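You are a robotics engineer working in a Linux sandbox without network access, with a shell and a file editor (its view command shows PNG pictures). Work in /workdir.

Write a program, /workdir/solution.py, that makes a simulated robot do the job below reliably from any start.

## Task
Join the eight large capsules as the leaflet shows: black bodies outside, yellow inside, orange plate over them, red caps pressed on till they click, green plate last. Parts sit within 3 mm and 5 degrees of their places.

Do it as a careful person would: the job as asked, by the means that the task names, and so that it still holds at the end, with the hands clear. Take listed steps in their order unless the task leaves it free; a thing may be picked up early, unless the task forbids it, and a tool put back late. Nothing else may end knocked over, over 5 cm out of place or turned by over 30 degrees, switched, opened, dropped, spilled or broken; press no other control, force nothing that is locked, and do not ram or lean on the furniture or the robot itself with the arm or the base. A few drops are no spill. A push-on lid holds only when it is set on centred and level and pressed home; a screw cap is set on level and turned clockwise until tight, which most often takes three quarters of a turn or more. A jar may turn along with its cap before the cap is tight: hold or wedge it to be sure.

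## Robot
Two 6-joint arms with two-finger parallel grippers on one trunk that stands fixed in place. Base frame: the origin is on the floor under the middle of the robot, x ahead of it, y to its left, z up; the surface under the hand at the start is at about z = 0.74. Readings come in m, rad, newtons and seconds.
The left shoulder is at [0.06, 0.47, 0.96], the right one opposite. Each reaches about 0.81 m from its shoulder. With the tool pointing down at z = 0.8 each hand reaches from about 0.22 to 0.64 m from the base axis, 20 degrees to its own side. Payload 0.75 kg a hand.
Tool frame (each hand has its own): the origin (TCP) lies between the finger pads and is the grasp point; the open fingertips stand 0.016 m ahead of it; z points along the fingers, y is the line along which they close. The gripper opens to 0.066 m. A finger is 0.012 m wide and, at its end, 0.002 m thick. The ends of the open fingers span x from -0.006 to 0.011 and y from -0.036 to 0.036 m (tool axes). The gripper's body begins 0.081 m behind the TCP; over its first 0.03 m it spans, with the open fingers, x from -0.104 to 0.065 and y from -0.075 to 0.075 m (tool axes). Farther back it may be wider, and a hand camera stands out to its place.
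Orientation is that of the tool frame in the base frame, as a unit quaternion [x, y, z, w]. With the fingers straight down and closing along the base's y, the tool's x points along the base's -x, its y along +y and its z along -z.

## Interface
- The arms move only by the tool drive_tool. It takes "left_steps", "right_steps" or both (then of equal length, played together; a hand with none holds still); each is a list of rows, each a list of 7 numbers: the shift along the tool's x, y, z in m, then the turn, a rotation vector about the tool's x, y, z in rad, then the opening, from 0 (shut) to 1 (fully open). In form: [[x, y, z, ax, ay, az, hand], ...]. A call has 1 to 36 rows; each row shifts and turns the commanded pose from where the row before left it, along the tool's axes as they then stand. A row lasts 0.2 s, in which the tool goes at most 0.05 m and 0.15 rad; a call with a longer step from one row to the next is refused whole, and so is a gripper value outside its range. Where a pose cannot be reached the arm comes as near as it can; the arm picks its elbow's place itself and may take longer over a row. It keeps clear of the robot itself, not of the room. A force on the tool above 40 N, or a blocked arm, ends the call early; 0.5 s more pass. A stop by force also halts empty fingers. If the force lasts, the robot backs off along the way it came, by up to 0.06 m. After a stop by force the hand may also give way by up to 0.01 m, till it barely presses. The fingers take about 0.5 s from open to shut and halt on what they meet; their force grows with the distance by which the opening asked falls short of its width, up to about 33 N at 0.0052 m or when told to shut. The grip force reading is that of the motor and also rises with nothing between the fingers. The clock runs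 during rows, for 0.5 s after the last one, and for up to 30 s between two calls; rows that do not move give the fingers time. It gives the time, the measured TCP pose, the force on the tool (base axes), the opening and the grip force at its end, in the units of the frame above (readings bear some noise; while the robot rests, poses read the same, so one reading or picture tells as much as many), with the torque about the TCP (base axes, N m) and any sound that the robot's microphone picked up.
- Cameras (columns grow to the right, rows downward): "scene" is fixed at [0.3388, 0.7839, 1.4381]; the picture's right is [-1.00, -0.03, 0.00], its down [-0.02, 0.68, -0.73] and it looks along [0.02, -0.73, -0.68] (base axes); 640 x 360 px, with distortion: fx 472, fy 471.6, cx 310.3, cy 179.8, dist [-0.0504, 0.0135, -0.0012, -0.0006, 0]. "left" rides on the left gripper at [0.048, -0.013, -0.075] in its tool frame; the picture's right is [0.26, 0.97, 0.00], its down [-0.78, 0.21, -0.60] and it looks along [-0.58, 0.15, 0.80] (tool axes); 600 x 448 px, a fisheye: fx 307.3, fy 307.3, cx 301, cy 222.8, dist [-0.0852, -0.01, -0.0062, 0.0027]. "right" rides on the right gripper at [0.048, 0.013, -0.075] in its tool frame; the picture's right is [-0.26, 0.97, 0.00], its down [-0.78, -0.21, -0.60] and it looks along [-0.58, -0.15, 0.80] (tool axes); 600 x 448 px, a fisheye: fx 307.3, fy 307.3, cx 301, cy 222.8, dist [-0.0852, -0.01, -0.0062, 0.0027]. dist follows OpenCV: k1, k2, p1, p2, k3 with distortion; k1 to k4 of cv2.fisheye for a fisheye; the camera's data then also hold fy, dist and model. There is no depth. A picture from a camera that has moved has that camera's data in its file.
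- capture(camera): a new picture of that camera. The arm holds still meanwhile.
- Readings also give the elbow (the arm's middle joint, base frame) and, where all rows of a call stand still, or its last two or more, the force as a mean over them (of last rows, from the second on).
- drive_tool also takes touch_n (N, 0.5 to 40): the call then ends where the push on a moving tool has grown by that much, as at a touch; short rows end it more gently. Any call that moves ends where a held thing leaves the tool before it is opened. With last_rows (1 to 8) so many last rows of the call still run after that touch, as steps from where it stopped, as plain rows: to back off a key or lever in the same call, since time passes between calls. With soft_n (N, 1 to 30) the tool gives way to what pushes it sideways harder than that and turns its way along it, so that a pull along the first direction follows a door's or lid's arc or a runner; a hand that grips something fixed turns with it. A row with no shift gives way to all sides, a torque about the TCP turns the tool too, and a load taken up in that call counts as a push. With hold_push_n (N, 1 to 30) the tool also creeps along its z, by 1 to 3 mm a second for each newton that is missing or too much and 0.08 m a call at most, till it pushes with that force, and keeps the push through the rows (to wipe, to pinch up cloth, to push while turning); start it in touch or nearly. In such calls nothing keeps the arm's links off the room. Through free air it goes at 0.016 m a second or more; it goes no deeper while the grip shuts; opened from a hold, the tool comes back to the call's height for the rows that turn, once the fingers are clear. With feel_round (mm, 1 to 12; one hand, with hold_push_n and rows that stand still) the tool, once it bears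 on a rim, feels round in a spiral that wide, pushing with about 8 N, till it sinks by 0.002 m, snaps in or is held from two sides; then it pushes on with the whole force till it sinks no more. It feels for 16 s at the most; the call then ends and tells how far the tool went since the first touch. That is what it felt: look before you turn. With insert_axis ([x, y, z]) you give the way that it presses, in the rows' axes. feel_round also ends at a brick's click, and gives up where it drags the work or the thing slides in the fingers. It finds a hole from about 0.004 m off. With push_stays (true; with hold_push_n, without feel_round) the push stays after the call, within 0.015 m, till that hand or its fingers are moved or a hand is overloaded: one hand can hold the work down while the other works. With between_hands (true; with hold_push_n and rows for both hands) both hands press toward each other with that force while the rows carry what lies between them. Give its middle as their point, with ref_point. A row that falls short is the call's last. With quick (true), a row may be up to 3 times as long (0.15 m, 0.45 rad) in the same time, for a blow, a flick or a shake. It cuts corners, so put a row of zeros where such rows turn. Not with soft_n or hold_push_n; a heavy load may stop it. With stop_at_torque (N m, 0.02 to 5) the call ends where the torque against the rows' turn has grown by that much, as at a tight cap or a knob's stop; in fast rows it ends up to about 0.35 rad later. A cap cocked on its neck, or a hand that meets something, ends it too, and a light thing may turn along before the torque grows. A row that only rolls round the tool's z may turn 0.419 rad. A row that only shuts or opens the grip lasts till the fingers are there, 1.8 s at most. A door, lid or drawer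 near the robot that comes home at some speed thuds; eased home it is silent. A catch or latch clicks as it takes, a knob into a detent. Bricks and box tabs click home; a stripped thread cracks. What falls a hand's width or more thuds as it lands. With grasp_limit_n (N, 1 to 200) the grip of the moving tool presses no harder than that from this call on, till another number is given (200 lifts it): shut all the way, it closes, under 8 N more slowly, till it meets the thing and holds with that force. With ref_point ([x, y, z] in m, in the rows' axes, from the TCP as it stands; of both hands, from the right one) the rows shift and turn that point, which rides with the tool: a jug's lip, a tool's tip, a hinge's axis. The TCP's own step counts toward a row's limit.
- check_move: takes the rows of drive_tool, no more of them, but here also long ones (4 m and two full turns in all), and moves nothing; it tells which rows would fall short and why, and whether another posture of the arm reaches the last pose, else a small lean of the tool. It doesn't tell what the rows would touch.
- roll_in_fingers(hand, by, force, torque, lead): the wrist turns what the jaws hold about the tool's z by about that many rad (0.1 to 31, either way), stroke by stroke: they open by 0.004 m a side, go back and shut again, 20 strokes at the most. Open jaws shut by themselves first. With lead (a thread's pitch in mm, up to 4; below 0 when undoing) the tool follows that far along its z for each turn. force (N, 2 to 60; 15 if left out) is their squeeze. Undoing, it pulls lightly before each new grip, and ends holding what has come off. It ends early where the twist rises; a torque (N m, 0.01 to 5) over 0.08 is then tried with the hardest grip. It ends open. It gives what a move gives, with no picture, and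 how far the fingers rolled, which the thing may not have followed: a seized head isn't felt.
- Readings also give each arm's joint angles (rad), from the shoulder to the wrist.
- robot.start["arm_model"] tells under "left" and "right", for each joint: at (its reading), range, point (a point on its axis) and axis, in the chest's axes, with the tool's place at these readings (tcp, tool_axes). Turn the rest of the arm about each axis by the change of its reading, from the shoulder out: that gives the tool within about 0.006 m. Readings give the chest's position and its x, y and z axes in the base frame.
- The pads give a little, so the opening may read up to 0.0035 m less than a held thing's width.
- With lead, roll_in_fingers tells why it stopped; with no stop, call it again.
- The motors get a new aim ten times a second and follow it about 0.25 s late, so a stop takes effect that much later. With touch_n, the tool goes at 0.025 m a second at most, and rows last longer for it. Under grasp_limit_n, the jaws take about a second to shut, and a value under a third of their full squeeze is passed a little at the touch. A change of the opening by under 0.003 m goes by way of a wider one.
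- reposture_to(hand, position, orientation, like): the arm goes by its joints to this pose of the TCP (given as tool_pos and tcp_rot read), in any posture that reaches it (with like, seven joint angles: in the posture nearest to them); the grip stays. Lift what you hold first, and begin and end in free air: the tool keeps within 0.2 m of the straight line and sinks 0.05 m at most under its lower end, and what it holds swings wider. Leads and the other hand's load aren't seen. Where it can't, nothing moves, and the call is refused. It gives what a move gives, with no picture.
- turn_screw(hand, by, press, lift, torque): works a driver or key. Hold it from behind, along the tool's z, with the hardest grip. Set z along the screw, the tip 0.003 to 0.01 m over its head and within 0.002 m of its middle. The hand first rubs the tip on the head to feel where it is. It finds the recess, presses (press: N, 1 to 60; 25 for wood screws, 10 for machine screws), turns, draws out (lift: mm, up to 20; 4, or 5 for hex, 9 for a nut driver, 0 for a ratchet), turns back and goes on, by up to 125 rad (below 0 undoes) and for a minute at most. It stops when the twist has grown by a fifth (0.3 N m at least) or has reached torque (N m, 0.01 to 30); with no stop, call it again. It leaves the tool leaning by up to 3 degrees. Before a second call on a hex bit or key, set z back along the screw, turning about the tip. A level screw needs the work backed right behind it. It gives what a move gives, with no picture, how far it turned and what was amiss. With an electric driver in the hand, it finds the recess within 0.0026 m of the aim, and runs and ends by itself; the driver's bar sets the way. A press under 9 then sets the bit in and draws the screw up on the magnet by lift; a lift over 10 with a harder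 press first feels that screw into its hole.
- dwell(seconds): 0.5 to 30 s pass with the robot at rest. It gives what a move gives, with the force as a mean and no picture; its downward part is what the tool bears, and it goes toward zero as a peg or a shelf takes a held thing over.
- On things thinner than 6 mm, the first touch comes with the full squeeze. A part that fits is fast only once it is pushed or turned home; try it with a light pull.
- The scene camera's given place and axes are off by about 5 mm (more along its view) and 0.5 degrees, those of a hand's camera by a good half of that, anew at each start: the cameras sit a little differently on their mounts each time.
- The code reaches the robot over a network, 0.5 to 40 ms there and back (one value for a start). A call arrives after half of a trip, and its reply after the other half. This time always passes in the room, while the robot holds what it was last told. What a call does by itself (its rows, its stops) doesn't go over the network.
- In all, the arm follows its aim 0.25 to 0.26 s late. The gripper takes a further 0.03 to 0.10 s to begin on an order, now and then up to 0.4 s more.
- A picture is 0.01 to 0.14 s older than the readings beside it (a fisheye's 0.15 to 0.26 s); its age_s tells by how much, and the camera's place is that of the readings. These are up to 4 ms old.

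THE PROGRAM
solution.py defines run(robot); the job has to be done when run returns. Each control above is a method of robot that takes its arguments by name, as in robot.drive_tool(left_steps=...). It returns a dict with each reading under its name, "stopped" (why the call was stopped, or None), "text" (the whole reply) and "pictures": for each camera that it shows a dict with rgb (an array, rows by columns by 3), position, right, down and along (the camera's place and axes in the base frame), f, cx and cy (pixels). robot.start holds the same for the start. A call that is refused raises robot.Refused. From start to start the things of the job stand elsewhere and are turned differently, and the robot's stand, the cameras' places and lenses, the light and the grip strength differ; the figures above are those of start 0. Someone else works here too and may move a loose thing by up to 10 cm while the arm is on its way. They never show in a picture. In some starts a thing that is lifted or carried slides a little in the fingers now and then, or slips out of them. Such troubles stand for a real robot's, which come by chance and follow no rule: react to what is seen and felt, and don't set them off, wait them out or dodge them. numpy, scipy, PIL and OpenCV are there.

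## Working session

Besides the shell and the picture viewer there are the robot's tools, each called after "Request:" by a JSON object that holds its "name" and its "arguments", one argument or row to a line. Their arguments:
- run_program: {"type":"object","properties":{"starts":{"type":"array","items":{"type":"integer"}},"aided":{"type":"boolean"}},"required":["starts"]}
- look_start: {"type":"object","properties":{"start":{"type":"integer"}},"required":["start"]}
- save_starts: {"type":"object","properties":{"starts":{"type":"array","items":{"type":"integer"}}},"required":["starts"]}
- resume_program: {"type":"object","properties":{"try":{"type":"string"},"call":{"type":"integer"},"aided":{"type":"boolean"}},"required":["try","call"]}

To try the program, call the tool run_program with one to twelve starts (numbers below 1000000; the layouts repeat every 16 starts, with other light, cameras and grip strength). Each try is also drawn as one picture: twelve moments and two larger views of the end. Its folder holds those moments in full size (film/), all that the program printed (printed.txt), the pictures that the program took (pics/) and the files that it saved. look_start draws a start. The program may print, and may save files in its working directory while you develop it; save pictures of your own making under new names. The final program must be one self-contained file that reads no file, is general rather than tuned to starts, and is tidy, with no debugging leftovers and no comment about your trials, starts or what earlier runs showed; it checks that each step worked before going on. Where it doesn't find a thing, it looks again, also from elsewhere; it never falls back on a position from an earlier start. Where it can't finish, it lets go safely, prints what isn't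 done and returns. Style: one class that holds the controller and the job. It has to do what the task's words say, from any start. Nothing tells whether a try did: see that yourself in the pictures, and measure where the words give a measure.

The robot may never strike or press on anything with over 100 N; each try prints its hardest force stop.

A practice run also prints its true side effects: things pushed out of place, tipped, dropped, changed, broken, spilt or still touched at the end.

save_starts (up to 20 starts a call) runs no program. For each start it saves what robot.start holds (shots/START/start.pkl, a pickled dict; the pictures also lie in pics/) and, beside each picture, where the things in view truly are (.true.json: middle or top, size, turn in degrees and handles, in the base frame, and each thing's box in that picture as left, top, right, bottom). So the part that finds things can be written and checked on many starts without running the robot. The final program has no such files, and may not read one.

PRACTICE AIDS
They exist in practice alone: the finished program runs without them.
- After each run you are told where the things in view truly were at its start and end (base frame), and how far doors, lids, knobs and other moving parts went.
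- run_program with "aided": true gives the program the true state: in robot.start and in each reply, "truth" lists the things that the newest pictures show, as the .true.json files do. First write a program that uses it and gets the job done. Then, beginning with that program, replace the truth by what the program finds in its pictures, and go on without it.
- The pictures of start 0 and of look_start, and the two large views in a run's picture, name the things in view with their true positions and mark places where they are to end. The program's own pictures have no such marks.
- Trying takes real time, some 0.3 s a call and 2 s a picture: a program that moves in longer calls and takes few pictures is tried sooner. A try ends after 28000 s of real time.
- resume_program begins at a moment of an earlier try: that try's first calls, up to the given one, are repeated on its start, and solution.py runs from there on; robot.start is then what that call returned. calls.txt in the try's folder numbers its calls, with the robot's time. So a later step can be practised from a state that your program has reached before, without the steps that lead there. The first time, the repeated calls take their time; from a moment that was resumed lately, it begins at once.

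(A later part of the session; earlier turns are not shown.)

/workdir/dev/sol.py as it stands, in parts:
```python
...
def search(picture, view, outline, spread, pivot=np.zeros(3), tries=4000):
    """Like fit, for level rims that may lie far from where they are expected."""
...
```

Request:
{"name": "run_program", "arguments": {
  "starts": [29,30,19,26,21,25,31,17,23,27,28,18],
  "aided": true
}}

```text
start 29: the program ran to its end; ended at 1716 s after 1146 calls; force stops 0; side effects: none; picture: runs/027_start29/film.png
truly, at the start (base frame, m): large charcoal capsule body middle [0.299, 0.066, 0.747], turned 95.0 degrees; large turmeric capsule body middle [0.375, 0.259, 0.757], turned -71.0 degrees; large turmeric capsule body middle [0.33, -0.006, 0.769], turned 63.0 degrees; large charcoal capsule body middle [0.578, 0.202, 0.769], turned 56.0 degrees; large charcoal capsule body middle [0.516, 0.285, 0.757], turned -176.0 degrees; large turmeric capsule body middle [0.459, -0.23, 0.769], turned 51.0 degrees; large turmeric capsule body middle [0.557, 0.114, 0.769], turned -20.0 degrees; large charcoal capsule body middle [0.562, 0.047, 0.769], turned -87.0 degrees; large middle plate middle [0.395, -0.09, 0.767], turned -90.0 degrees; large capping plate middle [0.578, -0.436, 0.756], turned -75.0 degrees; large red cap middle [0.306, -0.276, 0.75], turned 44.0 degrees; large red cap middle [0.388, -0.47, 0.75], turned -107.0 degrees; large red cap middle [0.453, -0.101, 0.762], turned 178.0 degrees; large red cap middle [0.34, -0.298, 0.762], turned 78.0 degrees; large red cap middle [0.594, 0.01, 0.762], turned 19.0 degrees; large red cap middle [0.467, -0.357, 0.762], turned 99.0 degrees
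truly, at the end (base frame, m): large charcoal capsule body middle [0.506, -0.144, 0.781], turned 135.0 degrees; large turmeric capsule body middle [0.506, -0.072, 0.781], turned 99.0 degrees; large turmeric capsule body middle [0.507, -0.107, 0.781], turned -79.0 degrees; large charcoal capsule body middle [0.535, -0.035, 0.781], turned 81.0 degrees; large charcoal capsule body middle [0.506, -0.035, 0.781], turned -51.0 degrees; large turmeric capsule body middle [0.535, -0.108, 0.781], turned -95.0 degrees; large turmeric capsule body middle [0.534, -0.072, 0.781], turned 19.0 degrees; large charcoal capsule body middle [0.534, -0.143, 0.781], turned 169.0 degrees; large middle plate middle [0.52, -0.09, 0.781], turned -90.0 degrees; large capping plate middle [0.52, -0.089, 0.79], turned -90.0 degrees; large red cap middle [0.506, -0.144, 0.795], turned -128.0 degrees; large red cap middle [0.506, -0.072, 0.795], turned -5.0 degrees; large red cap middle [0.535, -0.108, 0.795], turned -145.0 degrees; large red cap middle [0.535, -0.035, 0.795], turned -113.0 degrees; large red cap middle [0.534, -0.143, 0.795], turned -84.0 degrees; large red cap middle [0.534, -0.072, 0.795], turned 1.0 degrees
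done

start 30: the program ran to its end; ended at 898 s after 489 calls; force stops 1, the hardest at 40 N; side effects: none; picture: runs/027_start30/film.png
truly, at the start (base frame, m): large charcoal capsule body middle [0.42, 0.225, 0.769], turned -6.0 degrees; large turmeric capsule body middle [0.677, 0.223, 0.769], turned -146.0 degrees; large turmeric capsule body middle [0.618, 0.172, 0.769], turned -42.0 degrees; large charcoal capsule body middle [0.673, -0.051, 0.769], turned 77.0 degrees; large charcoal capsule body middle [0.382, 0.252, 0.769], turned 57.0 degrees; large turmeric capsule body middle [0.504, 0.218, 0.769], turned -100.0 degrees; large turmeric capsule body middle [0.358, -0.027, 0.757], turned 90.0 degrees; large charcoal capsule body middle [0.391, 0.295, 0.769], turned -84.0 degrees; large middle plate middle [0.445, 0.01, 0.767], turned -90.0 degrees; large capping plate middle [0.511, -0.398, 0.746], turned -7.0 degrees; large red cap middle [0.425, -0.263, 0.762], turned 143.0 degrees; large red cap middle [0.379, -0.323, 0.75], turned 156.0 degrees; large red cap middle [0.538, -0.282, 0.762], turned -137.0 degrees; large red cap middle [0.687, -0.124, 0.762], turned 162.0 degrees; large red cap middle [0.61, -0.256, 0.762], turned 141.0 degrees; large red cap middle [0.469, -0.138, 0.762], turned -127.0 degrees
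truly, at the end (base frame, m): large charcoal capsule body middle [0.583, 0.062, 0.781], turned 150.0 degrees; large turmeric capsule body middle [0.555, 0.027, 0.781], turned -162.0 degrees; large turmeric capsule body middle [0.584, -0.008, 0.781], turned 17.0 degrees; large charcoal capsule body middle [0.582, -0.045, 0.781], turned 100.0 degrees; large charcoal capsule body middle [0.579, -0.022, 0.785], turned -123.0 degrees; large turmeric capsule body middle [0.583, 0.027, 0.781], turned 153.0 degrees; large turmeric capsule body middle [0.554, -0.008, 0.781], turned -168.0 degrees; large charcoal capsule body middle [0.555, -0.045, 0.781], turned -93.0 degrees; large middle plate middle [0.445, 0.01, 0.767], turned -90.0 degrees; large capping plate middle [0.511, -0.398, 0.746], turned -7.0 degrees; large red cap middle [0.425, -0.263, 0.762], turned 143.0 degrees; large red cap middle [0.379, -0.323, 0.75], turned 156.0 degrees; large red cap middle [0.538, -0.282, 0.762], turned -137.0 degrees; large red cap middle [0.687, -0.124, 0.762], turned 162.0 degrees; large red cap middle [0.61, -0.256, 0.762], turned 141.0 degrees; large red cap middle [0.469, -0.138, 0.762], turned -127.0 degrees
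not done: step 8 (black), step 9 (orange), step 10 (red), step 11 (red), step 12 (red), step 13 (red), step 14 (red), step 15 (red), step 16 (red), step 17 (red), step 18 (green)

start 19: the program ran to its end; ended at 1287 s after 788 calls; force stops 1, the hardest at 55 N; side effects: none; picture: runs/027_start19/film.png
truly, at the start (base frame, m): large charcoal capsule body middle [0.515, 0.214, 0.769], turned -45.0 degrees; large turmeric capsule body middle [0.567, 0.076, 0.769], turned 161.0 degrees; large turmeric capsule body middle [0.607, -0.031, 0.757], turned 9.0 degrees; large charcoal capsule body middle [0.55, 0.221, 0.769], turned 56.0 degrees; large charcoal capsule body middle [0.28, 0.074, 0.769], turned -102.0 degrees; large turmeric capsule body middle [0.572, 0.018, 0.769], turned 146.0 degrees; large turmeric capsule body middle [0.316, 0.296, 0.769], turned 111.0 degrees; large charcoal capsule body middle [0.279, 0.12, 0.769], turned -129.0 degrees; large middle plate middle [0.345, 0.01, 0.767], turned -90.0 degrees; large capping plate middle [0.493, -0.326, 0.756], turned 84.0 degrees; large red cap middle [0.639, -0.107, 0.749], turned -155.0 degrees; large red cap middle [0.247, -0.036, 0.75], turned -133.0 degrees; large red cap middle [0.312, -0.144, 0.762], turned 127.0 degrees; large red cap middle [0.394, -0.142, 0.762], turned -140.0 degrees; large red cap middle [0.539, -0.025, 0.762], turned -83.0 degrees; large red cap middle [0.398, -0.097, 0.762], turned -168.0 degrees
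truly, at the end (base frame, m): large charcoal capsule body middle [0.485, 0.064, 0.781], turned -104.0 degrees; large turmeric capsule body middle [0.457, -0.007, 0.781], turned -58.0 degrees; large charcoal capsule body middle [0.456, 0.065, 0.781], turned 175.0 degrees; large turmeric capsule body middle [0.456, 0.029, 0.781], turned -63.0 degrees; large charcoal capsule body middle [0.456, -0.044, 0.781], turned 88.0 degrees; large middle plate middle [0.47, 0.01, 0.781], turned -90.0 degrees; large capping plate middle [0.493, -0.325, 0.756], turned 88.0 degrees; large red cap middle [0.347, -0.08, 0.761], turned -141.0 degrees; large red cap middle [0.247, -0.036, 0.75], turned -133.0 degrees; large red cap middle [0.312, -0.144, 0.762], turned 127.0 degrees; large red cap middle [0.484, 0.029, 0.795], turned 128.0 degrees; large red cap middle [0.483, -0.044, 0.795], turned -10.0 degrees; large red cap middle [0.484, -0.008, 0.795], turned -52.0 degrees; large red cap middle [0.408, -0.342, 0.75], turned -72.0 degrees; large red cap middle [0.327, -0.197, 0.762], turned -169.0 degrees; green t-shirt middle [0.421, 0.75, 0.77], its own corners (two of the hem, then the upper outer ends) [[0.321, 0.766, 0.746], [0.465, 0.832, 0.753], [0.463, 0.804, 0.745], [0.341, 0.708, 0.745]], the middle of its top edge [0.456, 0.731, 0.754], 22% lying open
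not done: step 13 (red), step 14 (red), step 15 (red), step 16 (red), step 17 (red), step 18 (green)

start 26: the program ran to its end; ended at 2801 s after 1985 calls; force stops 2, the hardest at 50 N; side effects: none; picture: runs/027_start26/film.png
truly, at the start (base frame, m): large charcoal capsule body middle [0.612, 0.113, 0.769], turned -69.0 degrees; large turmeric capsule body middle [0.592, 0.307, 0.769], turned 74.0 degrees; large turmeric capsule body middle [0.615, 0.074, 0.769], turned -25.0 degrees; large charcoal capsule body middle [0.541, 0.256, 0.769], turned -52.0 degrees; large charcoal capsule body middle [0.476, 0.424, 0.757], turned 95.0 degrees; large turmeric capsule body middle [0.355, 0.271, 0.769], turned 114.0 degrees; large turmeric capsule body middle [0.59, 0.351, 0.769], turned 111.0 degrees; large charcoal capsule body middle [0.559, 0.408, 0.757], turned -115.0 degrees; large middle plate middle [0.395, 0.06, 0.767], turned -90.0 degrees; large capping plate middle [0.61, -0.153, 0.77], turned -90.0 degrees; large red cap middle [0.316, -0.027, 0.75], turned 162.0 degrees; large red cap middle [0.475, 0.196, 0.762], turned 5.0 degrees; large red cap middle [0.594, 0.04, 0.762], turned 129.0 degrees; large red cap middle [0.514, -0.288, 0.75], turned 42.0 degrees; large red cap middle [0.309, 0.04, 0.75], turned 0.0 degrees; large red cap middle [0.345, -0.243, 0.762], turned 118.0 degrees
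truly, at the end (base frame, m): large charcoal capsule body middle [0.503, 0.114, 0.781], turned -90.0 degrees; large turmeric capsule body middle [0.431, 0.128, 0.76], turned 120.0 degrees; large middle plate middle [0.518, 0.06, 0.781], turned -89.0 degrees; large capping plate middle [0.612, -0.165, 0.77], turned -100.0 degrees; large red cap middle [0.531, 0.114, 0.795], turned -16.0 degrees; large red cap middle [0.532, 0.042, 0.795], turned 111.0 degrees; large red cap middle [0.532, 0.006, 0.795], turned 120.0 degrees; large red cap middle [0.419, 0.121, 0.76], turned 120.0 degrees; large red cap middle [0.531, 0.078, 0.795], turned 152.0 degrees; large red cap middle [0.503, 0.042, 0.795], turned -83.0 degrees; large red cap middle [0.504, 0.006, 0.795], turned 45.0 degrees; large red cap middle [0.433, 0.229, 0.761], turned -76.0 degrees; cloth tray middle [0.425, -0.775, 0.762], turned -90.0 degrees; green t-shirt middle [0.471, 0.8, 0.77], its own corners (two of the hem, then the upper outer ends) [[0.371, 0.816, 0.746], [0.515, 0.882, 0.753], [0.513, 0.854, 0.745], [0.391, 0.758, 0.745]], the middle of its top edge [0.506, 0.781, 0.754], 22% lying open
not done: step 16 (red), step 17 (red), step 18 (green)

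start 21: the program ran to its end; ended at 1357 s after 779 calls; force stops 0; side effects: none; picture: runs/027_start21/film.png
truly, at the start (base frame, m): large charcoal capsule body middle [0.401, 0.443, 0.757], turned -132.0 degrees; large turmeric capsule body middle [0.409, 0.288, 0.769], turned 17.0 degrees; large turmeric capsule body middle [0.404, 0.409, 0.769], turned 78.0 degrees; large charcoal capsule body middle [0.601, 0.454, 0.757], turned 16.0 degrees; large charcoal capsule body middle [0.363, 0.255, 0.757], turned -157.0 degrees; large turmeric capsule body middle [0.462, 0.486, 0.757], turned 88.0 degrees; large turmeric capsule body middle [0.646, 0.262, 0.769], turned -17.0 degrees; large charcoal capsule body middle [0.686, 0.193, 0.769], turned 173.0 degrees; large middle plate middle [0.445, 0.11, 0.767], turned -90.0 degrees; large capping plate middle [0.66, -0.103, 0.77], turned -90.0 degrees; large red cap middle [0.438, -0.262, 0.749], turned 50.0 degrees; large red cap middle [0.694, 0.163, 0.762], turned -170.0 degrees; large red cap middle [0.421, -0.146, 0.762], turned -135.0 degrees; large red cap middle [0.609, -0.231, 0.75], turned 164.0 degrees; large red cap middle [0.494, 0.243, 0.762], turned 158.0 degrees; large red cap middle [0.516, -0.055, 0.762], turned -90.0 degrees
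truly, at the end (base frame, m): large middle plate middle [0.57, 0.11, 0.781], turned -90.0 degrees; large capping plate middle [0.57, 0.109, 0.79], turned -90.0 degrees; large red cap middle [0.556, 0.163, 0.795], turned -150.0 degrees; large red cap middle [0.584, 0.092, 0.795], turned -139.0 degrees; large red cap middle [0.556, 0.056, 0.795], turned -44.0 degrees; large red cap middle [0.557, 0.091, 0.795], turned 144.0 degrees; large red cap middle [0.584, 0.127, 0.795], turned 31.0 degrees; large red cap middle [0.585, 0.055, 0.795], turned -45.0 degrees; large red cap middle [0.585, 0.164, 0.795], turned -130.0 degrees; large red cap middle [0.556, 0.128, 0.795], turned 118.0 degrees; cloth tray middle [0.475, -0.725, 0.762], turned -90.0 degrees
done

start 25: the program ran to its end; ended at 918 s after 450 calls; force stops 0; side effects: none; picture: runs/027_start25/film.png
truly, at the start (base frame, m): large charcoal capsule body middle [0.309, 0.152, 0.757], turned -105.0 degrees; large turmeric capsule body middle [0.446, 0.108, 0.769], turned -77.0 degrees; large turmeric capsule body middle [0.337, 0.096, 0.769], turned -13.0 degrees; large charcoal capsule body middle [0.303, 0.028, 0.757], turned 94.0 degrees; large charcoal capsule body middle [0.403, 0.327, 0.757], turned -44.0 degrees; large turmeric capsule body middle [0.551, 0.24, 0.769], turned 72.0 degrees; large turmeric capsule body middle [0.462, 0.156, 0.769], turned 117.0 degrees; large charcoal capsule body middle [0.449, 0.288, 0.757], turned 87.0 degrees; large middle plate middle [0.395, -0.04, 0.767], turned -90.0 degrees; large capping plate middle [0.61, -0.253, 0.77], turned -90.0 degrees; large red cap middle [0.398, -0.367, 0.75], turned -39.0 degrees; large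 red cap middle [0.339, -0.203, 0.762], turned -54.0 degrees; large red cap middle [0.668, -0.296, 0.75], turned 157.0 degrees; large red cap middle [0.308, -0.064, 0.75], turned 173.0 degrees; large red cap middle [0.302, -0.142, 0.75], turned -129.0 degrees; large red cap middle [0.614, 0.03, 0.762], turned -60.0 degrees
truly, at the end (base frame, m): large charcoal capsule body middle [0.309, 0.152, 0.757], turned -105.0 degrees; large turmeric capsule body middle [0.532, -0.06, 0.783], turned -119.0 degrees; large turmeric capsule body middle [0.588, -0.056, 0.759], turned -166.0 degrees; large charcoal capsule body middle [0.303, 0.028, 0.757], turned 94.0 degrees; large charcoal capsule body middle [0.403, 0.327, 0.757], turned -44.0 degrees; large turmeric capsule body middle [0.534, -0.021, 0.781], turned 106.0 degrees; large turmeric capsule body middle [0.54, -0.046, 0.785], turned -145.0 degrees; large charcoal capsule body middle [0.449, 0.288, 0.757], turned 87.0 degrees; large middle plate middle [0.395, -0.04, 0.767], turned -90.0 degrees; large capping plate middle [0.61, -0.253, 0.77], turned -90.0 degrees; large red cap middle [0.398, -0.367, 0.75], turned -39.0 degrees; large red cap middle [0.339, -0.203, 0.762], turned -54.0 degrees; large red cap middle [0.668, -0.296, 0.75], turned 157.0 degrees; large red cap middle [0.308, -0.064, 0.75], turned 173.0 degrees; large red cap middle [0.302, -0.142, 0.75], turned -129.0 degrees; large red cap middle [0.371, 0.088, 0.762], turned -9.0 degrees
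not done: step 3 (yellow), step 4 (yellow), step 5 (black), step 6 (black), step 7 (black), step 8 (black), step 9 (orange), step 10 (red), step 11 (red), step 12 (red), step 13 (red), step 14 (red), step 15 (red), step 16 (red), step 17 (red), step 18 (green)

start 31: the program ran to its end; ended at 1275 s after 724 calls; force stops 0; side effects: none; picture: runs/027_start31/film.png
truly, at the start (base frame, m): large charcoal capsule body middle [0.584, 0.239, 0.769], turned -62.0 degrees; large turmeric capsule body middle [0.368, 0.354, 0.757], turned 51.0 degrees; large turmeric capsule body middle [0.355, 0.208, 0.769], turned -9.0 degrees; large charcoal capsule body middle [0.353, 0.141, 0.769], turned -89.0 degrees; large charcoal capsule body middle [0.314, 0.021, 0.757], turned 141.0 degrees; large turmeric capsule body middle [0.524, 0.362, 0.757], turned -180.0 degrees; large charcoal capsule body middle [0.584, 0.169, 0.769], turned 37.0 degrees; large middle plate middle [0.395, 0.01, 0.767], turned -90.0 degrees; large capping plate middle [0.61, -0.203, 0.77], turned -90.0 degrees; large red cap middle [0.326, -0.242, 0.762], turned 59.0 degrees; large red cap middle [0.465, -0.156, 0.762], turned -165.0 degrees; large red cap middle [0.359, -0.304, 0.762], turned -104.0 degrees; large red cap middle [0.303, -0.177, 0.75], turned -155.0 degrees; large red cap middle [0.593, -0.053, 0.762], turned 25.0 degrees; large red cap middle [0.536, -0.362, 0.75], turned -43.0 degrees; large red cap middle [0.535, -0.298, 0.762], turned 18.0 degrees
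truly, at the end (base frame, m): large charcoal capsule body middle [0.507, 0.063, 0.781], turned 143.0 degrees; large middle plate middle [0.52, 0.01, 0.781], turned -90.0 degrees; large capping plate middle [0.61, -0.203, 0.77], turned -90.0 degrees; large red cap middle [0.507, -0.044, 0.795], turned -144.0 degrees; large red cap middle [0.535, -0.008, 0.795], turned -75.0 degrees; large red cap middle [0.507, -0.008, 0.795], turned 101.0 degrees; large red cap middle [0.535, 0.028, 0.795], turned 47.0 degrees; large red cap middle [0.6, 0.007, 0.762], turned -5.0 degrees; large red cap middle [0.507, 0.029, 0.795], turned -162.0 degrees; large red cap middle [0.535, 0.064, 0.795], turned 130.0 degrees; large red cap middle [0.534, -0.044, 0.795], turned -84.0 degrees; green t-shirt middle [0.471, 0.75, 0.77], its own corners (two of the hem, then the upper outer ends) [[0.371, 0.766, 0.746], [0.515, 0.832, 0.753], [0.513, 0.804, 0.745], [0.391, 0.708, 0.745]], the middle of its top edge [0.506, 0.731, 0.754], 22% lying open; cloth tray middle [0.425, -0.825, 0.762], turned -90.0 degrees; washing basket middle [0.467, 0.875, 0.77], turned -90.0 degrees
not done: step 17 (red), step 18 (green)

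start 17: the program ran to its end; ended at 1697 s after 1095 calls; force stops 0; side effects: none; picture: runs/027_start17/film.png
truly, at the start (base frame, m): large charcoal capsule body middle [0.596, 0.068, 0.769], turned -8.0 degrees; large turmeric capsule body middle [0.585, 0.435, 0.757], turned 60.0 degrees; large turmeric capsule body middle [0.351, 0.29, 0.769], turned 10.0 degrees; large charcoal capsule body middle [0.599, 0.164, 0.769], turned 12.0 degrees; large charcoal capsule body middle [0.546, 0.288, 0.769], turned -51.0 degrees; large turmeric capsule body middle [0.311, 0.346, 0.757], turned -76.0 degrees; large turmeric capsule body middle [0.356, 0.248, 0.769], turned -113.0 degrees; large charcoal capsule body middle [0.613, 0.254, 0.769], turned -103.0 degrees; large middle plate middle [0.395, 0.11, 0.767], turned -90.0 degrees; large capping plate middle [0.578, -0.214, 0.756], turned -179.0 degrees; large red cap middle [0.312, -0.119, 0.75], turned -145.0 degrees; large red cap middle [0.39, -0.055, 0.762], turned 61.0 degrees; large red cap middle [0.597, -0.108, 0.762], turned 79.0 degrees; large red cap middle [0.451, 0.041, 0.762], turned 157.0 degrees; large red cap middle [0.556, -0.062, 0.762], turned 7.0 degrees; large red cap middle [0.33, 0.088, 0.762], turned 160.0 degrees
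truly, at the end (base frame, m): large middle plate middle [0.521, 0.11, 0.781], turned 90.0 degrees; large capping plate middle [0.521, 0.11, 0.79], turned 90.0 degrees; large red cap middle [0.507, 0.128, 0.795], turned -21.0 degrees; large red cap middle [0.535, 0.163, 0.795], turned 0.0 degrees; large red cap middle [0.507, 0.056, 0.795], turned 42.0 degrees; large red cap middle [0.535, 0.091, 0.795], turned 158.0 degrees; large red cap middle [0.535, 0.128, 0.795], turned 165.0 degrees; large red cap middle [0.507, 0.164, 0.795], turned 45.0 degrees; large red cap middle [0.507, 0.091, 0.795], turned -15.0 degrees; large red cap middle [0.535, 0.055, 0.795], turned 82.0 degrees; cloth tray middle [0.425, -0.725, 0.762], turned -90.0 degrees; green t-shirt middle [0.471, 0.85, 0.77], its own corners (two of the hem, then the upper outer ends) [[0.37, 0.866, 0.746], [0.514, 0.932, 0.753], [0.512, 0.905, 0.745], [0.391, 0.809, 0.745]], the middle of its top edge [0.505, 0.831, 0.754], 22% lying open
done

start 23: the program ran to its end; ended at 1220 s after 787 calls; force stops 0; side effects: none; picture: runs/027_start23/film.png
truly, at the start (base frame, m): large charcoal capsule body middle [0.5, 0.199, 0.769], turned -128.0 degrees; large turmeric capsule body middle [0.288, -0.066, 0.769], turned 27.0 degrees; large turmeric capsule body middle [0.545, -0.199, 0.769], turned -67.0 degrees; large charcoal capsule body middle [0.416, 0.169, 0.769], turned 141.0 degrees; large charcoal capsule body middle [0.392, 0.265, 0.757], turned -32.0 degrees; large turmeric capsule body middle [0.31, 0.079, 0.769], turned 175.0 degrees; large turmeric capsule body middle [0.387, -0.215, 0.769], turned -77.0 degrees; large charcoal capsule body middle [0.576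, 0.095, 0.769], turned -140.0 degrees; large middle plate middle [0.345, -0.09, 0.767], turned -90.0 degrees; large capping plate middle [0.548, -0.466, 0.746], turned -12.0 degrees; large red cap middle [0.551, -0.076, 0.762], turned -113.0 degrees; large red cap middle [0.522, -0.362, 0.762], turned -45.0 degrees; large red cap middle [0.538, -0.315, 0.762], turned -36.0 degrees; large red cap middle [0.262, -0.184, 0.75], turned -97.0 degrees; large red cap middle [0.499, -0.234, 0.762], turned 9.0 degrees; large red cap middle [0.34, -0.428, 0.75], turned -22.0 degrees
truly, at the end (base frame, m): large charcoal capsule body middle [0.456, -0.145, 0.781], turned 159.0 degrees; large turmeric capsule body middle [0.456, -0.108, 0.781], turned 145.0 degrees; large turmeric capsule body middle [0.484, -0.107, 0.781], turned -53.0 degrees; large charcoal capsule body middle [0.484, -0.036, 0.781], turned -86.0 degrees; large charcoal capsule body middle [0.456, -0.035, 0.781], turned 171.0 degrees; large turmeric capsule body middle [0.456, -0.072, 0.781], turned 54.0 degrees; large turmeric capsule body middle [0.484, -0.072, 0.781], turned 65.0 degrees; large charcoal capsule body middle [0.484, -0.143, 0.781], turned -13.0 degrees; large middle plate middle [0.47, -0.09, 0.781], turned 90.0 degrees; large capping plate middle [0.47, -0.09, 0.79], turned -90.0 degrees; large red cap middle [0.484, -0.107, 0.795], turned -8.0 degrees; large red cap middle [0.456, -0.072, 0.795], turned 131.0 degrees; large red cap middle [0.456, -0.145, 0.795], turned 17.0 degrees; large red cap middle [0.456, -0.108, 0.795], turned 96.0 degrees; large red cap middle [0.484, -0.143, 0.795], turned -167.0 degrees; large red cap middle [0.456, -0.035, 0.795], turned 82.0 degrees
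done

start 27: the program ran to its end; ended at 1282 s after 770 calls; force stops 0; side effects: none; picture: runs/027_start27/film.png
truly, at the start (base frame, m): large charcoal capsule body middle [0.377, 0.238, 0.757], turned 29.0 degrees; large turmeric capsule body middle [0.488, 0.075, 0.769], turned -79.0 degrees; large turmeric capsule body middle [0.369, 0.273, 0.757], turned 49.0 degrees; large charcoal capsule body middle [0.478, 0.262, 0.757], turned 28.0 degrees; large charcoal capsule body middle [0.426, 0.268, 0.757], turned -44.0 degrees; large turmeric capsule body middle [0.539, 0.124, 0.769], turned -24.0 degrees; large turmeric capsule body middle [0.307, 0.046, 0.769], turned -107.0 degrees; large charcoal capsule body middle [0.553, 0.039, 0.769], turned 11.0 degrees; large middle plate middle [0.345, -0.09, 0.767], turned -90.0 degrees; large capping plate middle [0.576, -0.39, 0.758], turned -1.0 degrees; large red cap middle [0.51, -0.244, 0.762], turned -166.0 degrees; large red cap middle [0.278, -0.137, 0.762], turned 122.0 degrees; large red cap middle [0.314, -0.311, 0.762], turned 50.0 degrees; large red cap middle [0.373, -0.212, 0.762], turned -142.0 degrees; large red cap middle [0.319, -0.456, 0.75], turned 155.0 degrees; large red cap middle [0.29, -0.074, 0.762], turned -104.0 degrees
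truly, at the end (base frame, m): large middle plate middle [0.47, -0.09, 0.781], turned 90.0 degrees; large capping plate middle [0.471, -0.089, 0.79], turned 90.0 degrees; large red cap middle [0.484, -0.143, 0.795], turned 43.0 degrees; large red cap middle [0.456, -0.143, 0.795], turned -177.0 degrees; large red cap middle [0.457, -0.107, 0.795], turned -148.0 degrees; large red cap middle [0.485, -0.071, 0.795], turned -15.0 degrees; large red cap middle [0.456, -0.036, 0.795], turned -136.0 degrees; large red cap middle [0.484, -0.035, 0.795], turned 39.0 degrees; large red cap middle [0.485, -0.107, 0.795], turned 153.0 degrees; large red cap middle [0.456, -0.071, 0.795], turned -35.0 degrees; green t-shirt middle [0.421, 0.65, 0.77], its own corners (two of the hem, then the upper outer ends) [[0.32, 0.666, 0.746], [0.464, 0.732, 0.753], [0.462, 0.705, 0.745], [0.341, 0.609, 0.745]], the middle of its top edge [0.455, 0.631, 0.754], 22% lying open; washing basket middle [0.417, 0.775, 0.77], turned -90.0 degrees; orange t-shirt middle [0.41, 0.889, 0.779], its own corners (two of the hem, then the upper outer ends) [[0.404, 0.935, 0.747], [0.398, 0.894, 0.745], [0.338, 0.843, 0.745], [0.512, 0.909, 0.745]], the middle of its top edge [0.424, 0.836, 0.751], 20% lying open; cloth tray middle [0.375, -0.925, 0.762], turned -90.0 degrees
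done

start 28: the program ran to its end; ended at 1348 s after 836 calls; force stops 0; side effects: none; picture: runs/027_start28/film.png
truly, at the start (base frame, m): large charcoal capsule body middle [0.346, 0.355, 0.769], turned 46.0 degrees; large turmeric capsule body middle [0.451, 0.073, 0.769], turned -105.0 degrees; large turmeric capsule body middle [0.608, 0.235, 0.769], turned 158.0 degrees; large charcoal capsule body middle [0.44, -0.07, 0.769], turned 12.0 degrees; large charcoal capsule body middle [0.334, 0.391, 0.757], turned 33.0 degrees; large turmeric capsule body middle [0.373, -0.061, 0.769], turned -159.0 degrees; large turmeric capsule body middle [0.454, 0.253, 0.769], turned -26.0 degrees; large charcoal capsule body middle [0.455, 0.135, 0.769], turned 4.0 degrees; large middle plate middle [0.395, 0.06, 0.767], turned -90.0 degrees; large capping plate middle [0.622, 0.023, 0.758], turned 92.0 degrees; large red cap middle [0.302, -0.179, 0.75], turned -36.0 degrees; large red cap middle [0.297, 0.178, 0.75], turned 67.0 degrees; large red cap middle [0.453, 0.104, 0.762], turned -89.0 degrees; large red cap middle [0.655, -0.226, 0.75], turned -157.0 degrees; large red cap middle [0.549, -0.125, 0.762], turned 15.0 degrees; large red cap middle [0.347, -0.239, 0.762], turned -23.0 degrees
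truly, at the end (base frame, m): large middle plate middle [0.52, 0.06, 0.781], turned -90.0 degrees; large capping plate middle [0.52, 0.06, 0.79], turned 90.0 degrees; large red cap middle [0.506, 0.006, 0.795], turned 167.0 degrees; large red cap middle [0.534, 0.078, 0.795], turned -8.0 degrees; large red cap middle [0.534, 0.006, 0.795], turned -141.0 degrees; large red cap middle [0.534, 0.113, 0.795], turned -78.0 degrees; large red cap middle [0.534, 0.042, 0.795], turned -62.0 degrees; large red cap middle [0.507, 0.042, 0.795], turned 134.0 degrees; large red cap middle [0.506, 0.113, 0.795], turned 83.0 degrees; large red cap middle [0.507, 0.078, 0.795], turned 165.0 degrees; cloth tray middle [0.425, -0.775, 0.762], turned -90.0 degrees; green t-shirt middle [0.471, 0.8, 0.77], its own corners (two of the hem, then the upper outer ends) [[0.37, 0.816, 0.746], [0.514, 0.882, 0.753], [0.512, 0.855, 0.745], [0.391, 0.759, 0.745]], the middle of its top edge [0.505, 0.781, 0.754], 22% lying open
done

start 18: the program ran to its end; ended at 1213 s after 744 calls; force stops 0; side effects: none; picture: runs/027_start18/film.png
truly, at the start (base frame, m): large charcoal capsule body middle [0.601, -0.073, 0.769], turned 148.0 degrees; large turmeric capsule body middle [0.339, 0.172, 0.769], turned -14.0 degrees; large turmeric capsule body middle [0.555, 0.094, 0.769], turned 157.0 degrees; large charcoal capsule body middle [0.312, -0.186, 0.757], turned -72.0 degrees; large charcoal capsule body middle [0.542, 0.257, 0.769], turned -80.0 degrees; large turmeric capsule body middle [0.555, -0.19, 0.769], turned 78.0 degrees; large turmeric capsule body middle [0.314, -0.137, 0.757], turned 2.0 degrees; large charcoal capsule body middle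 [0.614, 0.183, 0.769], turned 32.0 degrees; large middle plate middle [0.395, -0.04, 0.767], turned -90.0 degrees; large capping plate middle [0.61, -0.253, 0.77], turned -90.0 degrees; large red cap middle [0.309, -0.055, 0.75], turned -9.0 degrees; large red cap middle [0.397, -0.208, 0.762], turned -25.0 degrees; large red cap middle [0.473, -0.318, 0.762], turned -147.0 degrees; large red cap middle [0.463, -0.221, 0.762], turned 82.0 degrees; large red cap middle [0.339, 0.062, 0.762], turned -78.0 degrees; large red cap middle [0.295, -0.017, 0.75], turned 85.0 degrees
truly, at the end (base frame, m): large charcoal capsule body middle [0.534, -0.093, 0.781], turned -169.0 degrees; large turmeric capsule body middle [0.535, -0.021, 0.781], turned -171.0 degrees; large charcoal capsule body middle [0.506, -0.093, 0.781], turned 67.0 degrees; large charcoal capsule body middle [0.506, 0.015, 0.781], turned 45.0 degrees; large turmeric capsule body middle [0.534, -0.057, 0.781], turned 48.0 degrees; large turmeric capsule body middle [0.507, -0.058, 0.781], turned 147.0 degrees; large charcoal capsule body middle [0.534, 0.014, 0.781], turned 12.0 degrees; large middle plate middle [0.521, -0.039, 0.781], turned -90.0 degrees; large capping plate middle [0.52, -0.04, 0.79], turned -90.0 degrees; large red cap middle [0.534, 0.014, 0.795], turned -176.0 degrees; large red cap middle [0.534, -0.057, 0.795], turned 179.0 degrees; large red cap middle [0.507, -0.058, 0.795], turned 28.0 degrees; large red cap middle [0.534, -0.093, 0.795], turned -105.0 degrees; large red cap middle [0.535, -0.021, 0.795], turned -141.0 degrees; large red cap middle [0.506, -0.093, 0.795], turned -73.0 degrees; large red cap middle [0.506, -0.022, 0.795], turned -91.0 degrees
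done
```

```bash
cd /workdir
for s in 29 30 19 26 21 25 31 17 23 27 28 18; do echo "== $s"; grep -E "SETBACK|PRESS|SEARCH|stopped|heard|fell|slid" runs/027_start$s/dev.log | cut -c1-130 | head -14; done
```

```text
== 29
 314   542 SETBACK do_step the black part has moved
1024  1541 SETBACK do_step the red part does not go into its place
1026  1543 SETBACK set_aside the red part sits badly in the hand
== 30
 288   486 SETBACK do_step a part is not in its seat
   #319 ['stopped in row 4 (left hand): the force on the tool passed its limit at 40 N (the readings are from after the stop); the
 319   542 SETBACK do_step the left arm was stopped: stopped in row 4 (left hand): the force on the tool passed its limit at 40 N 
 351   602 SETBACK do_step the fingers did not take the black part properly
 353   605 SEARCH black
 358   619 SETBACK do_step there is no way to take the black part
 361   623 SETBACK do_step there is no way to take the black part
 372   655 SETBACK do_step the black part is not where it was seen
 373   657 SEARCH black
 418   737 SETBACK do_step there is no way to take the black part
 419   739 SEARCH black
 459   853 SETBACK do_step there is no way to take the black part
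 462   857 SETBACK do_step there is no way to take the black part
 465   860 SETBACK do_step there is no way to take the black part
== 19
 522   889 SETBACK do_step the fingers did not take the red part properly
 524   893 SEARCH red
 544   937 SETBACK do_step the fingers did not take the red part properly
 546   941 SEARCH red
 558   960 SETBACK do_step the red part is not where it was seen
 559   965 SEARCH red
 573   994 SETBACK do_step the red part is not where it was seen
 574   998 SEARCH red
 589  1020 SETBACK do_step the red part is not where it was seen
 590  1024 SEARCH red
   #614 ['stopped in row 5 (right hand): the arm was blocked; the commanded pose is now the measured one']
 614  1055 SETBACK view the right arm was stopped: stopped in row 5 (right hand): the arm was blocked; the commanded pose is now t
 643  1102 SETBACK inspect the green part is not where it was seen
 656  1113 SETBACK do_step the red part is not where it was seen
== 26
 678  1028 SETBACK do_step the right arm does not reach there
 678  1028 SETBACK rise the right arm does not reach there
 678  1028 SETBACK rise the right arm does not reach there
 976  1412 SETBACK do_step the red part does not go into its place
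1323  1854 SETBACK do_step the red part does not go into its place
1528  2128 SETBACK do_step the red part does not go into its place
1530  2129 SETBACK set_aside the red part sits badly in the hand
1714  2374 SETBACK do_step the red part does not go into its place
1716  2376 SETBACK set_aside the red part sits badly in the hand
1950  2728 SETBACK do_step the red part does not go into its place
1952  2730 SETBACK set_aside the red part sits badly in the hand
   #1969 ['stopped in row 6 (left hand): the force on the tool passed its limit at 40 N (the readings are from after the stop); th
1969  2763 SETBACK do_step the left arm was stopped: stopped in row 6 (left hand): the force on the tool passed its limit at 40 N 
   #1979 ['stopped in row 4 (left hand): the force on the tool passed its limit at 50 N (the readings are from after the stop); th
== 21
 701  1211 SETBACK do_step the green part has moved
== 25
  70   142 SETBACK do_step the yellow part is not where it was seen
 159   291 SETBACK do_step a part is not in its seat
 204   362 SETBACK do_step a part is not in its seat
 207   366 SETBACK do_step there is no way to take the yellow part
 210   370 SETBACK do_step there is no way to take the yellow part
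 253   441 SETBACK do_step there is no way to take the yellow part
 262   456 SETBACK do_step the yellow part is not where it was seen
 272   481 SETBACK do_step the yellow part is not where it was seen
 277   488 SETBACK do_step there is no way to take the yellow part
 287   509 SETBACK do_step the yellow part is not where it was seen
 288   511 SEARCH yellow
 313   582 SETBACK do_step the yellow part is not where it was seen
 314   584 SEARCH yellow
 324   597 SETBACK do_step the yellow part is not where it was seen
== 31
  44   107 SETBACK bring_out the red part has moved
 188   351 SETBACK do_step the black part is not where it was seen
 391   684 SETBACK do_step there is no way to take the red part
 669  1133 SETBACK do_step there is no way to take the red part
 672  1137 SETBACK do_step there is no way to take the red part
 673  1139 SEARCH red
 712  1252 SETBACK do_step there is no way to take the red part
 715  1256 SETBACK do_step there is no way to take the red part
 718  1261 SETBACK do_step there is no way to take the red part
 721  1265 SETBACK do_step there is no way to take the red part
== 17
 801  1178 SETBACK do_step the red part does not go into its place
== 23
== 27
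 153   290 SETBACK do_step the yellow part sits badly in the hand
 155   291 SETBACK set_aside the yellow part sits badly in the hand
== 28
  75   136 SETBACK do_step the yellow part is not where it was seen
== 18
 243   443 SETBACK do_step the black part is not where it was seen
 244   445 SEARCH black
```

```bash
cd /workdir && awk '$1>=252 && $1<=322' runs/027_start30/dev.log | cut -c1-230; echo; awk '$1>=128 && $1<=205' runs/027_start25/dev.log | cut -c1-230
```

```text
 253   423    look sc 6 sh 0.40 step (0.1,0.0,0.1)
 253   423   hold gap 12.6 sc 14 sh 0.29 chg (0.0,0.1,-0.1) [0. 0. 0.] true-est(-0.4,-0.3,1.2) tilt 1/0
 256   432   hold gap 12.6 sc 10 sh 0.22 chg (0.1,0.0,0.0) [0. 0. 0.] true-est(-0.2,-0.3,0.7) tilt 0/0
 258   434   hold gap 12.6 sc 9 sh 0.19 chg (-0.0,-0.0,0.0) [-0.  0. -0.] true-est(0.0,0.3,0.7) tilt 1/0
 261   438   settle n 3 (0.1,0.3,-1.7)
 266   444   lower left 7.0  (1.0,-1.4,16.9)2 (-0.5,-0.4,11.1)3 (-0.9,1.1,8.3)3 (1.6,-1.0,7.7)6 (1.8,-1.3,7.0)7
 269   448   lower left 8.8  (2.3,-1.6,9.9)2 (2.2,-1.9,8.8)8
 274   455   lower left 4.3  (2.8,-1.7,12.0)2 (2.4,-1.9,9.8)4 (2.1,-1.6,6.9)4 (1.5,-0.3,4.3)2
 278   458   is_seated False sc 1.31 true-est(1.0,-1.0,0.0) tilt 15/0
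 282   477   is_seated False sc 1.08 true-est(1.0,-1.0,0.0) tilt 15/0
 284   480   is_seated False sc 1.12 true-est(1.0,-1.0,0.0) tilt 15/0
 286   483   is_seated False sc 0.98 true-est(1.0,-1.0,0.0) tilt 15/0
 288   486   is_seated False sc 1.10 true-est(1.0,-1.0,0.0) tilt 15/0
 288   486 SETBACK do_step a part is not in its seat
 289   488 STEP 6 black
 292   500   inspect (-178.9,285.1,769.0) lead 1.57 true-est(-0.1,-0.1,0.0) tilt 0/0
 292   500   route left cost 1.6 final pitch -45
 294   503   confirm sc 1.35 moved (0.3,-0.6,0.0) true-est(-0.4,0.5,0.0) tilt 0/0
 296   505    look sc 5 sh 0.18 step (-0.1,0.1,-0.0)
 296   505   confirm sc 1.70 moved (-1.0,0.9,0.0) true-est(0.5,-0.4,0.0) tilt 0/0
 299   509   settle n 3 (1.0,-0.1,-1.4)
 304   515    look sc 7 sh 0.64 step (-0.1,-0.0,-0.0)
 304   515   hold gap 13.0 sc 14 sh 0.31 chg (-0.0,0.1,-0.2) [0. 0. 0.] true-est(0.3,-0.1,0.6) tilt 0/0
 307   525   hold gap 12.9 sc 9 sh 0.20 chg (0.0,0.0,-0.0) [0. 0. 0.] true-est(0.5,0.3,0.4) tilt 1/0
 309   527   hold gap 12.9 sc 9 sh 0.19 chg (1.4,-0.5,-3.2) [-0.1  0.4 -0.1] true-est(1.2,-0.9,-3.3) tilt 2/2
 318   541   settle n 9 (-8.6,0.6,-11.6)
 319   542 SETBACK do_step the left arm was stopped: stopped in row 4 (left hand): the force on the tool passed its limit at 40 N (the readings are from after the stop); the commanded pose is now the measured one
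 321   544   hold gap 12.9 sc 0 sh 0.00 chg (-4.5,0.0,-2.9) [ 0.   0.3 -0. ] true-est(9.6,-4.4,16.0) tilt 131/1

 129   244   settle n 4 (-0.0,-0.0,-0.7)
 134   250   lower left 9.2  (1.1,-1.0,18.7)3 (1.0,-0.5,15.3)2 (0.8,0.0,12.2)3 (0.4,0.5,8.9)2 (1.4,-0.5,9.2)4
 140   258   lower left 7.1  (0.4,0.3,14.2)3 (1.5,0.1,13.6)3 (1.2,0.1,9.7)3 (0.8,0.1,7.2)4 (0.9,0.0,7.1)5
 145   264   lower left 8.9  (1.4,-0.7,10.2)2 (1.6,-0.6,9.0)5 (1.8,-1.0,8.8)6 (1.8,-1.2,8.9)6
 150   270   is_seated False sc 1.26 true-est(1.0,-1.0,0.0) tilt 16/0
 153   283   is_seated False sc 1.10 true-est(1.0,-1.0,0.0) tilt 16/0
 155   286   is_seated False sc 1.14 true-est(1.0,-1.0,0.0) tilt 16/0
 157   288   is_seated False sc 1.14 true-est(1.0,-1.0,0.0) tilt 16/0
 159   291   is_seated False sc 1.12 true-est(1.0,-1.0,0.0) tilt 16/0
 159   291 SETBACK do_step a part is not in its seat
 160   292 STEP 1 yellow
 162   295    look sc 7 sh 0.06 step (-0.8,-0.1,-0.3)
 162   295   inspect (-183.6,135.9,769.0) lead 1.52 true-est(0.6,0.1,0.0) tilt 0/0
 162   295   route right cost 1.1 final pitch -25
 165   306    look sc 14 sh 0.25 step (0.4,-0.1,-0.2)
 165   306   confirm sc 1.08 moved (1.0,-1.2,0.0) true-est(-0.5,1.3,0.0) tilt 0/0
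 167   308    look sc 10 sh 0.33 step (0.2,0.1,-0.3)
 167   308   confirm sc 1.17 moved (-0.2,-0.2,0.0) true-est(-0.2,1.6,0.0) tilt 0/0
 168   309   settle n 1 (0.9,-0.2,1.8)
 173   315   hold gap 12.9 sc 19 sh 0.40 chg (1.1,0.6,-0.6) [ 0.1 -0.1  0.1] true-est(0.3,1.1,-0.4) tilt 1/0
 175   318   hold gap 12.9 sc 8 sh 0.18 chg (-1.5,-0.6,2.5) [-0.2  0.  -0.1] true-est(1.0,1.1,0.1) tilt 1/0
 177   320   hold gap 12.9 sc 15 sh 0.32 chg (0.0,-0.0,0.0) [-0. -0. -0.] true-est(0.0,1.1,0.2) tilt 2/1
 186   332   settle n 9 (9.5,-14.6,-4.9)
 191   341   lower left 1.0  (15.5,-18.3,14.1)3 (16.8,-19.0,13.6)6 (22.1,-28.9,2.8)2 (21.6,-24.3,-0.0)2 (21.2,-22.4,1.0)-3
 195   345   is_seated False sc 0.00 true-est(5.0,-21.0,4.0) tilt 90/0
 197   347   is_seated False sc -0.69 true-est(5.0,-21.0,4.0) tilt 90/0
 199   350   is_seated False sc -0.51 true-est(5.0,-21.0,4.0) tilt 90/0
 202   360   is_seated False sc -0.62 true-est(5.0,-21.0,4.0) tilt 90/0
 204   362   is_seated False sc -0.76 true-est(5.0,-21.0,4.0) tilt 90/0
 204   362 SETBACK do_step a part is not in its seat
 205   364 STEP 1 yellow
```

```bash
cd /workdir && cat > dev/ins.py <<'E'
import sys,re,glob,collections
kinds=sys.argv[2].split(',')
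for f in sorted(glob.glob('/workdir/runs/%s*/dev.log'%sys.argv[1])):
    kind=None; out=[]; cur=[]; side=''
    for l in open(f):
        m=re.search(r'(STEP \d+|EARLY) (\w+)',l)
        if m: kind=m.group(2)
        m=re.search(r'route (\w)\w+ cost \S+ (final|via).*pitch (-?\d+)',l)
        if m:
            if cur: out.append(head+'/'.join(cur))
            cur=[]; head=m.group(1)+m.group(3)+':'; final=m.group(2)=='final'
        m=re.search(r'lower left (\S+) (click)?',l)
        if m and kind in kinds and final: cur.append('%d%s'%(round(float(m.group(1))),'c' if m.group(2) else ''))
    if cur: out.append(head+'/'.join(cur))
    print(f.split('/')[-2][9:],' '.join(o if len(o)<50 else o[:44]+'..%d'%o.count('/') for o in out))
E
python dev/ins.py 027 yellow,black; echo; python dev/ins.py 027 red; echo; python dev/ins.py 027 orange,green
```

```text
17 l-25:2 l-25:0 l-25:0 l-25:0 l-29:1 l-29:2 l-25:1 l-25:0
18 r-25:2 l-35:2 r-25:1 l-29:2 r-29:2 l-29:0 r-25:0 l-29:4
19 l-35:1 l-25:2 r-40:0 l-25:3 l-29:1 l-14:1 l-29:4 l-25:1
21 l-25:0 l-25:2 l-25:1 l-25:2 l-35:2 l-29:1 l-29:4 l-25:3
23 r-25:2 r-25:2 r-25:1 r-25:1 r-19:3 l-29:2 r-25:0 l-35:1
25 r-35:0 l-35:9/7/9 r-25:1 l-45:6/6/9
26 l-29:2 l-25:11/12/1 l-25:1 l-25:12/2 l-29:2 l-29:2 l-40:4 l-25:1
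27 r-35:1 l-35:0 r-25:0 l-35:1 r-35:2 l-40:0 r-25:0 l-35:1
28 l-25:2 l-25:1 l-25:1 l-25:0 l-35:1 l-29:0 l-40:3 l-25:0
29 r-25:0 l-40:4 r-25:1 l-40:0 r-29:1 l-40:3 r-30:1 l-40:1
30 l-40:2 l-35:7/8/2 l-35:0 l-29:3 r54:0 l-29:1 l-45:7/9/4 l-45:-1 l-30:1
31 l-35:7/9/9 l-29:1 l-29:3 l-29:2 l-35:10/2 l-29:1 r-25:2 l-25:2

17 l-29:-1c l-25:-2c l-29:-2c l-25:0/0/0/0/0/0/0/0/0/-1/0/-1/-1/-1/-1/-1/-..28 l-25:-2c r-35:-2c l-25:11/-2c l-25:-1c l-25:-2c
18 r-25:11/11/12/-2c r-25:-2c r-29:-3c r-35:-1c r-25:-2c r-25:12/-1c r-25:11/-2c r-29:1/-2c
19 r-25:-2c r-25:-1c r-29:-2c
21 l-35:-2c l-35:-1c l-25:-1c l-25:-1c r-45:12/-1/1 l-25:-2c l-25:-2c l61:-4c
23 r0:-2c r-25:-3c r-25:-2c r-25:-2c r-25:-2c r-19:-2c r-25:-2c r-25:-2c
25 
26 l-29:-2c l-25:-1c l-19:12/12/12/12/-2c l-9:-1c r-29:11/-3c r-35:0c r-40:7c/44/4 r-40:-1/-1/-1/-2/-2/-2/-2/-2/-2/-2/-2/-2/-2/..26 l-25:-2/-2/-2/-2/-2/-2/-2/-2/-2/-2/-2/-2/-2/..30 l61:15/14/14/14/14/14/13/13/13/13 l61:14/13/14/13/13/13/13/13/13/12 l61:18/18/18/18/18/15/15/14/14/14
27 r0:-1c r-29:11/-2c r-25:-2c r-25:-1c r-25:-2c r-25:-1c r5:-3c l-25:0c
28 l-29:-1c r-40:13/-1c l-25:-2c l-25:11/-1c r-29:12/-1c r-40:-1c r-40:-2c l-25:-1c
29 r-25:-2c r-25:-3c r-25:-2c r-29:11/12/11/10/-2c r-25:11/12/11/11/11/11/-2/-2/-2/-1c r-25:-2c r61:-2c r61:22/17/10/16/13/13/13/13/11/11 r-25:-3c
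30 
31 r-25:-2c r-29:10/-2c r-40:0c r-40:12/12/-1c r-25:-2c r-25:-2c r-35:0c

17 l-24:2 l-24:14/14/3
18 r-29:2 r-29:26/3
19 l-20:0
21 l-30:3 l-30:1
23 r-24:1 r-24:11/12/2
25 
26 l-25:2
27 r-24:0 r-20:15/14/2
28 l-30:2 l-30:14/14/4
29 r-19:2 r-29:33/14/2
30 
31 l-35:2
```

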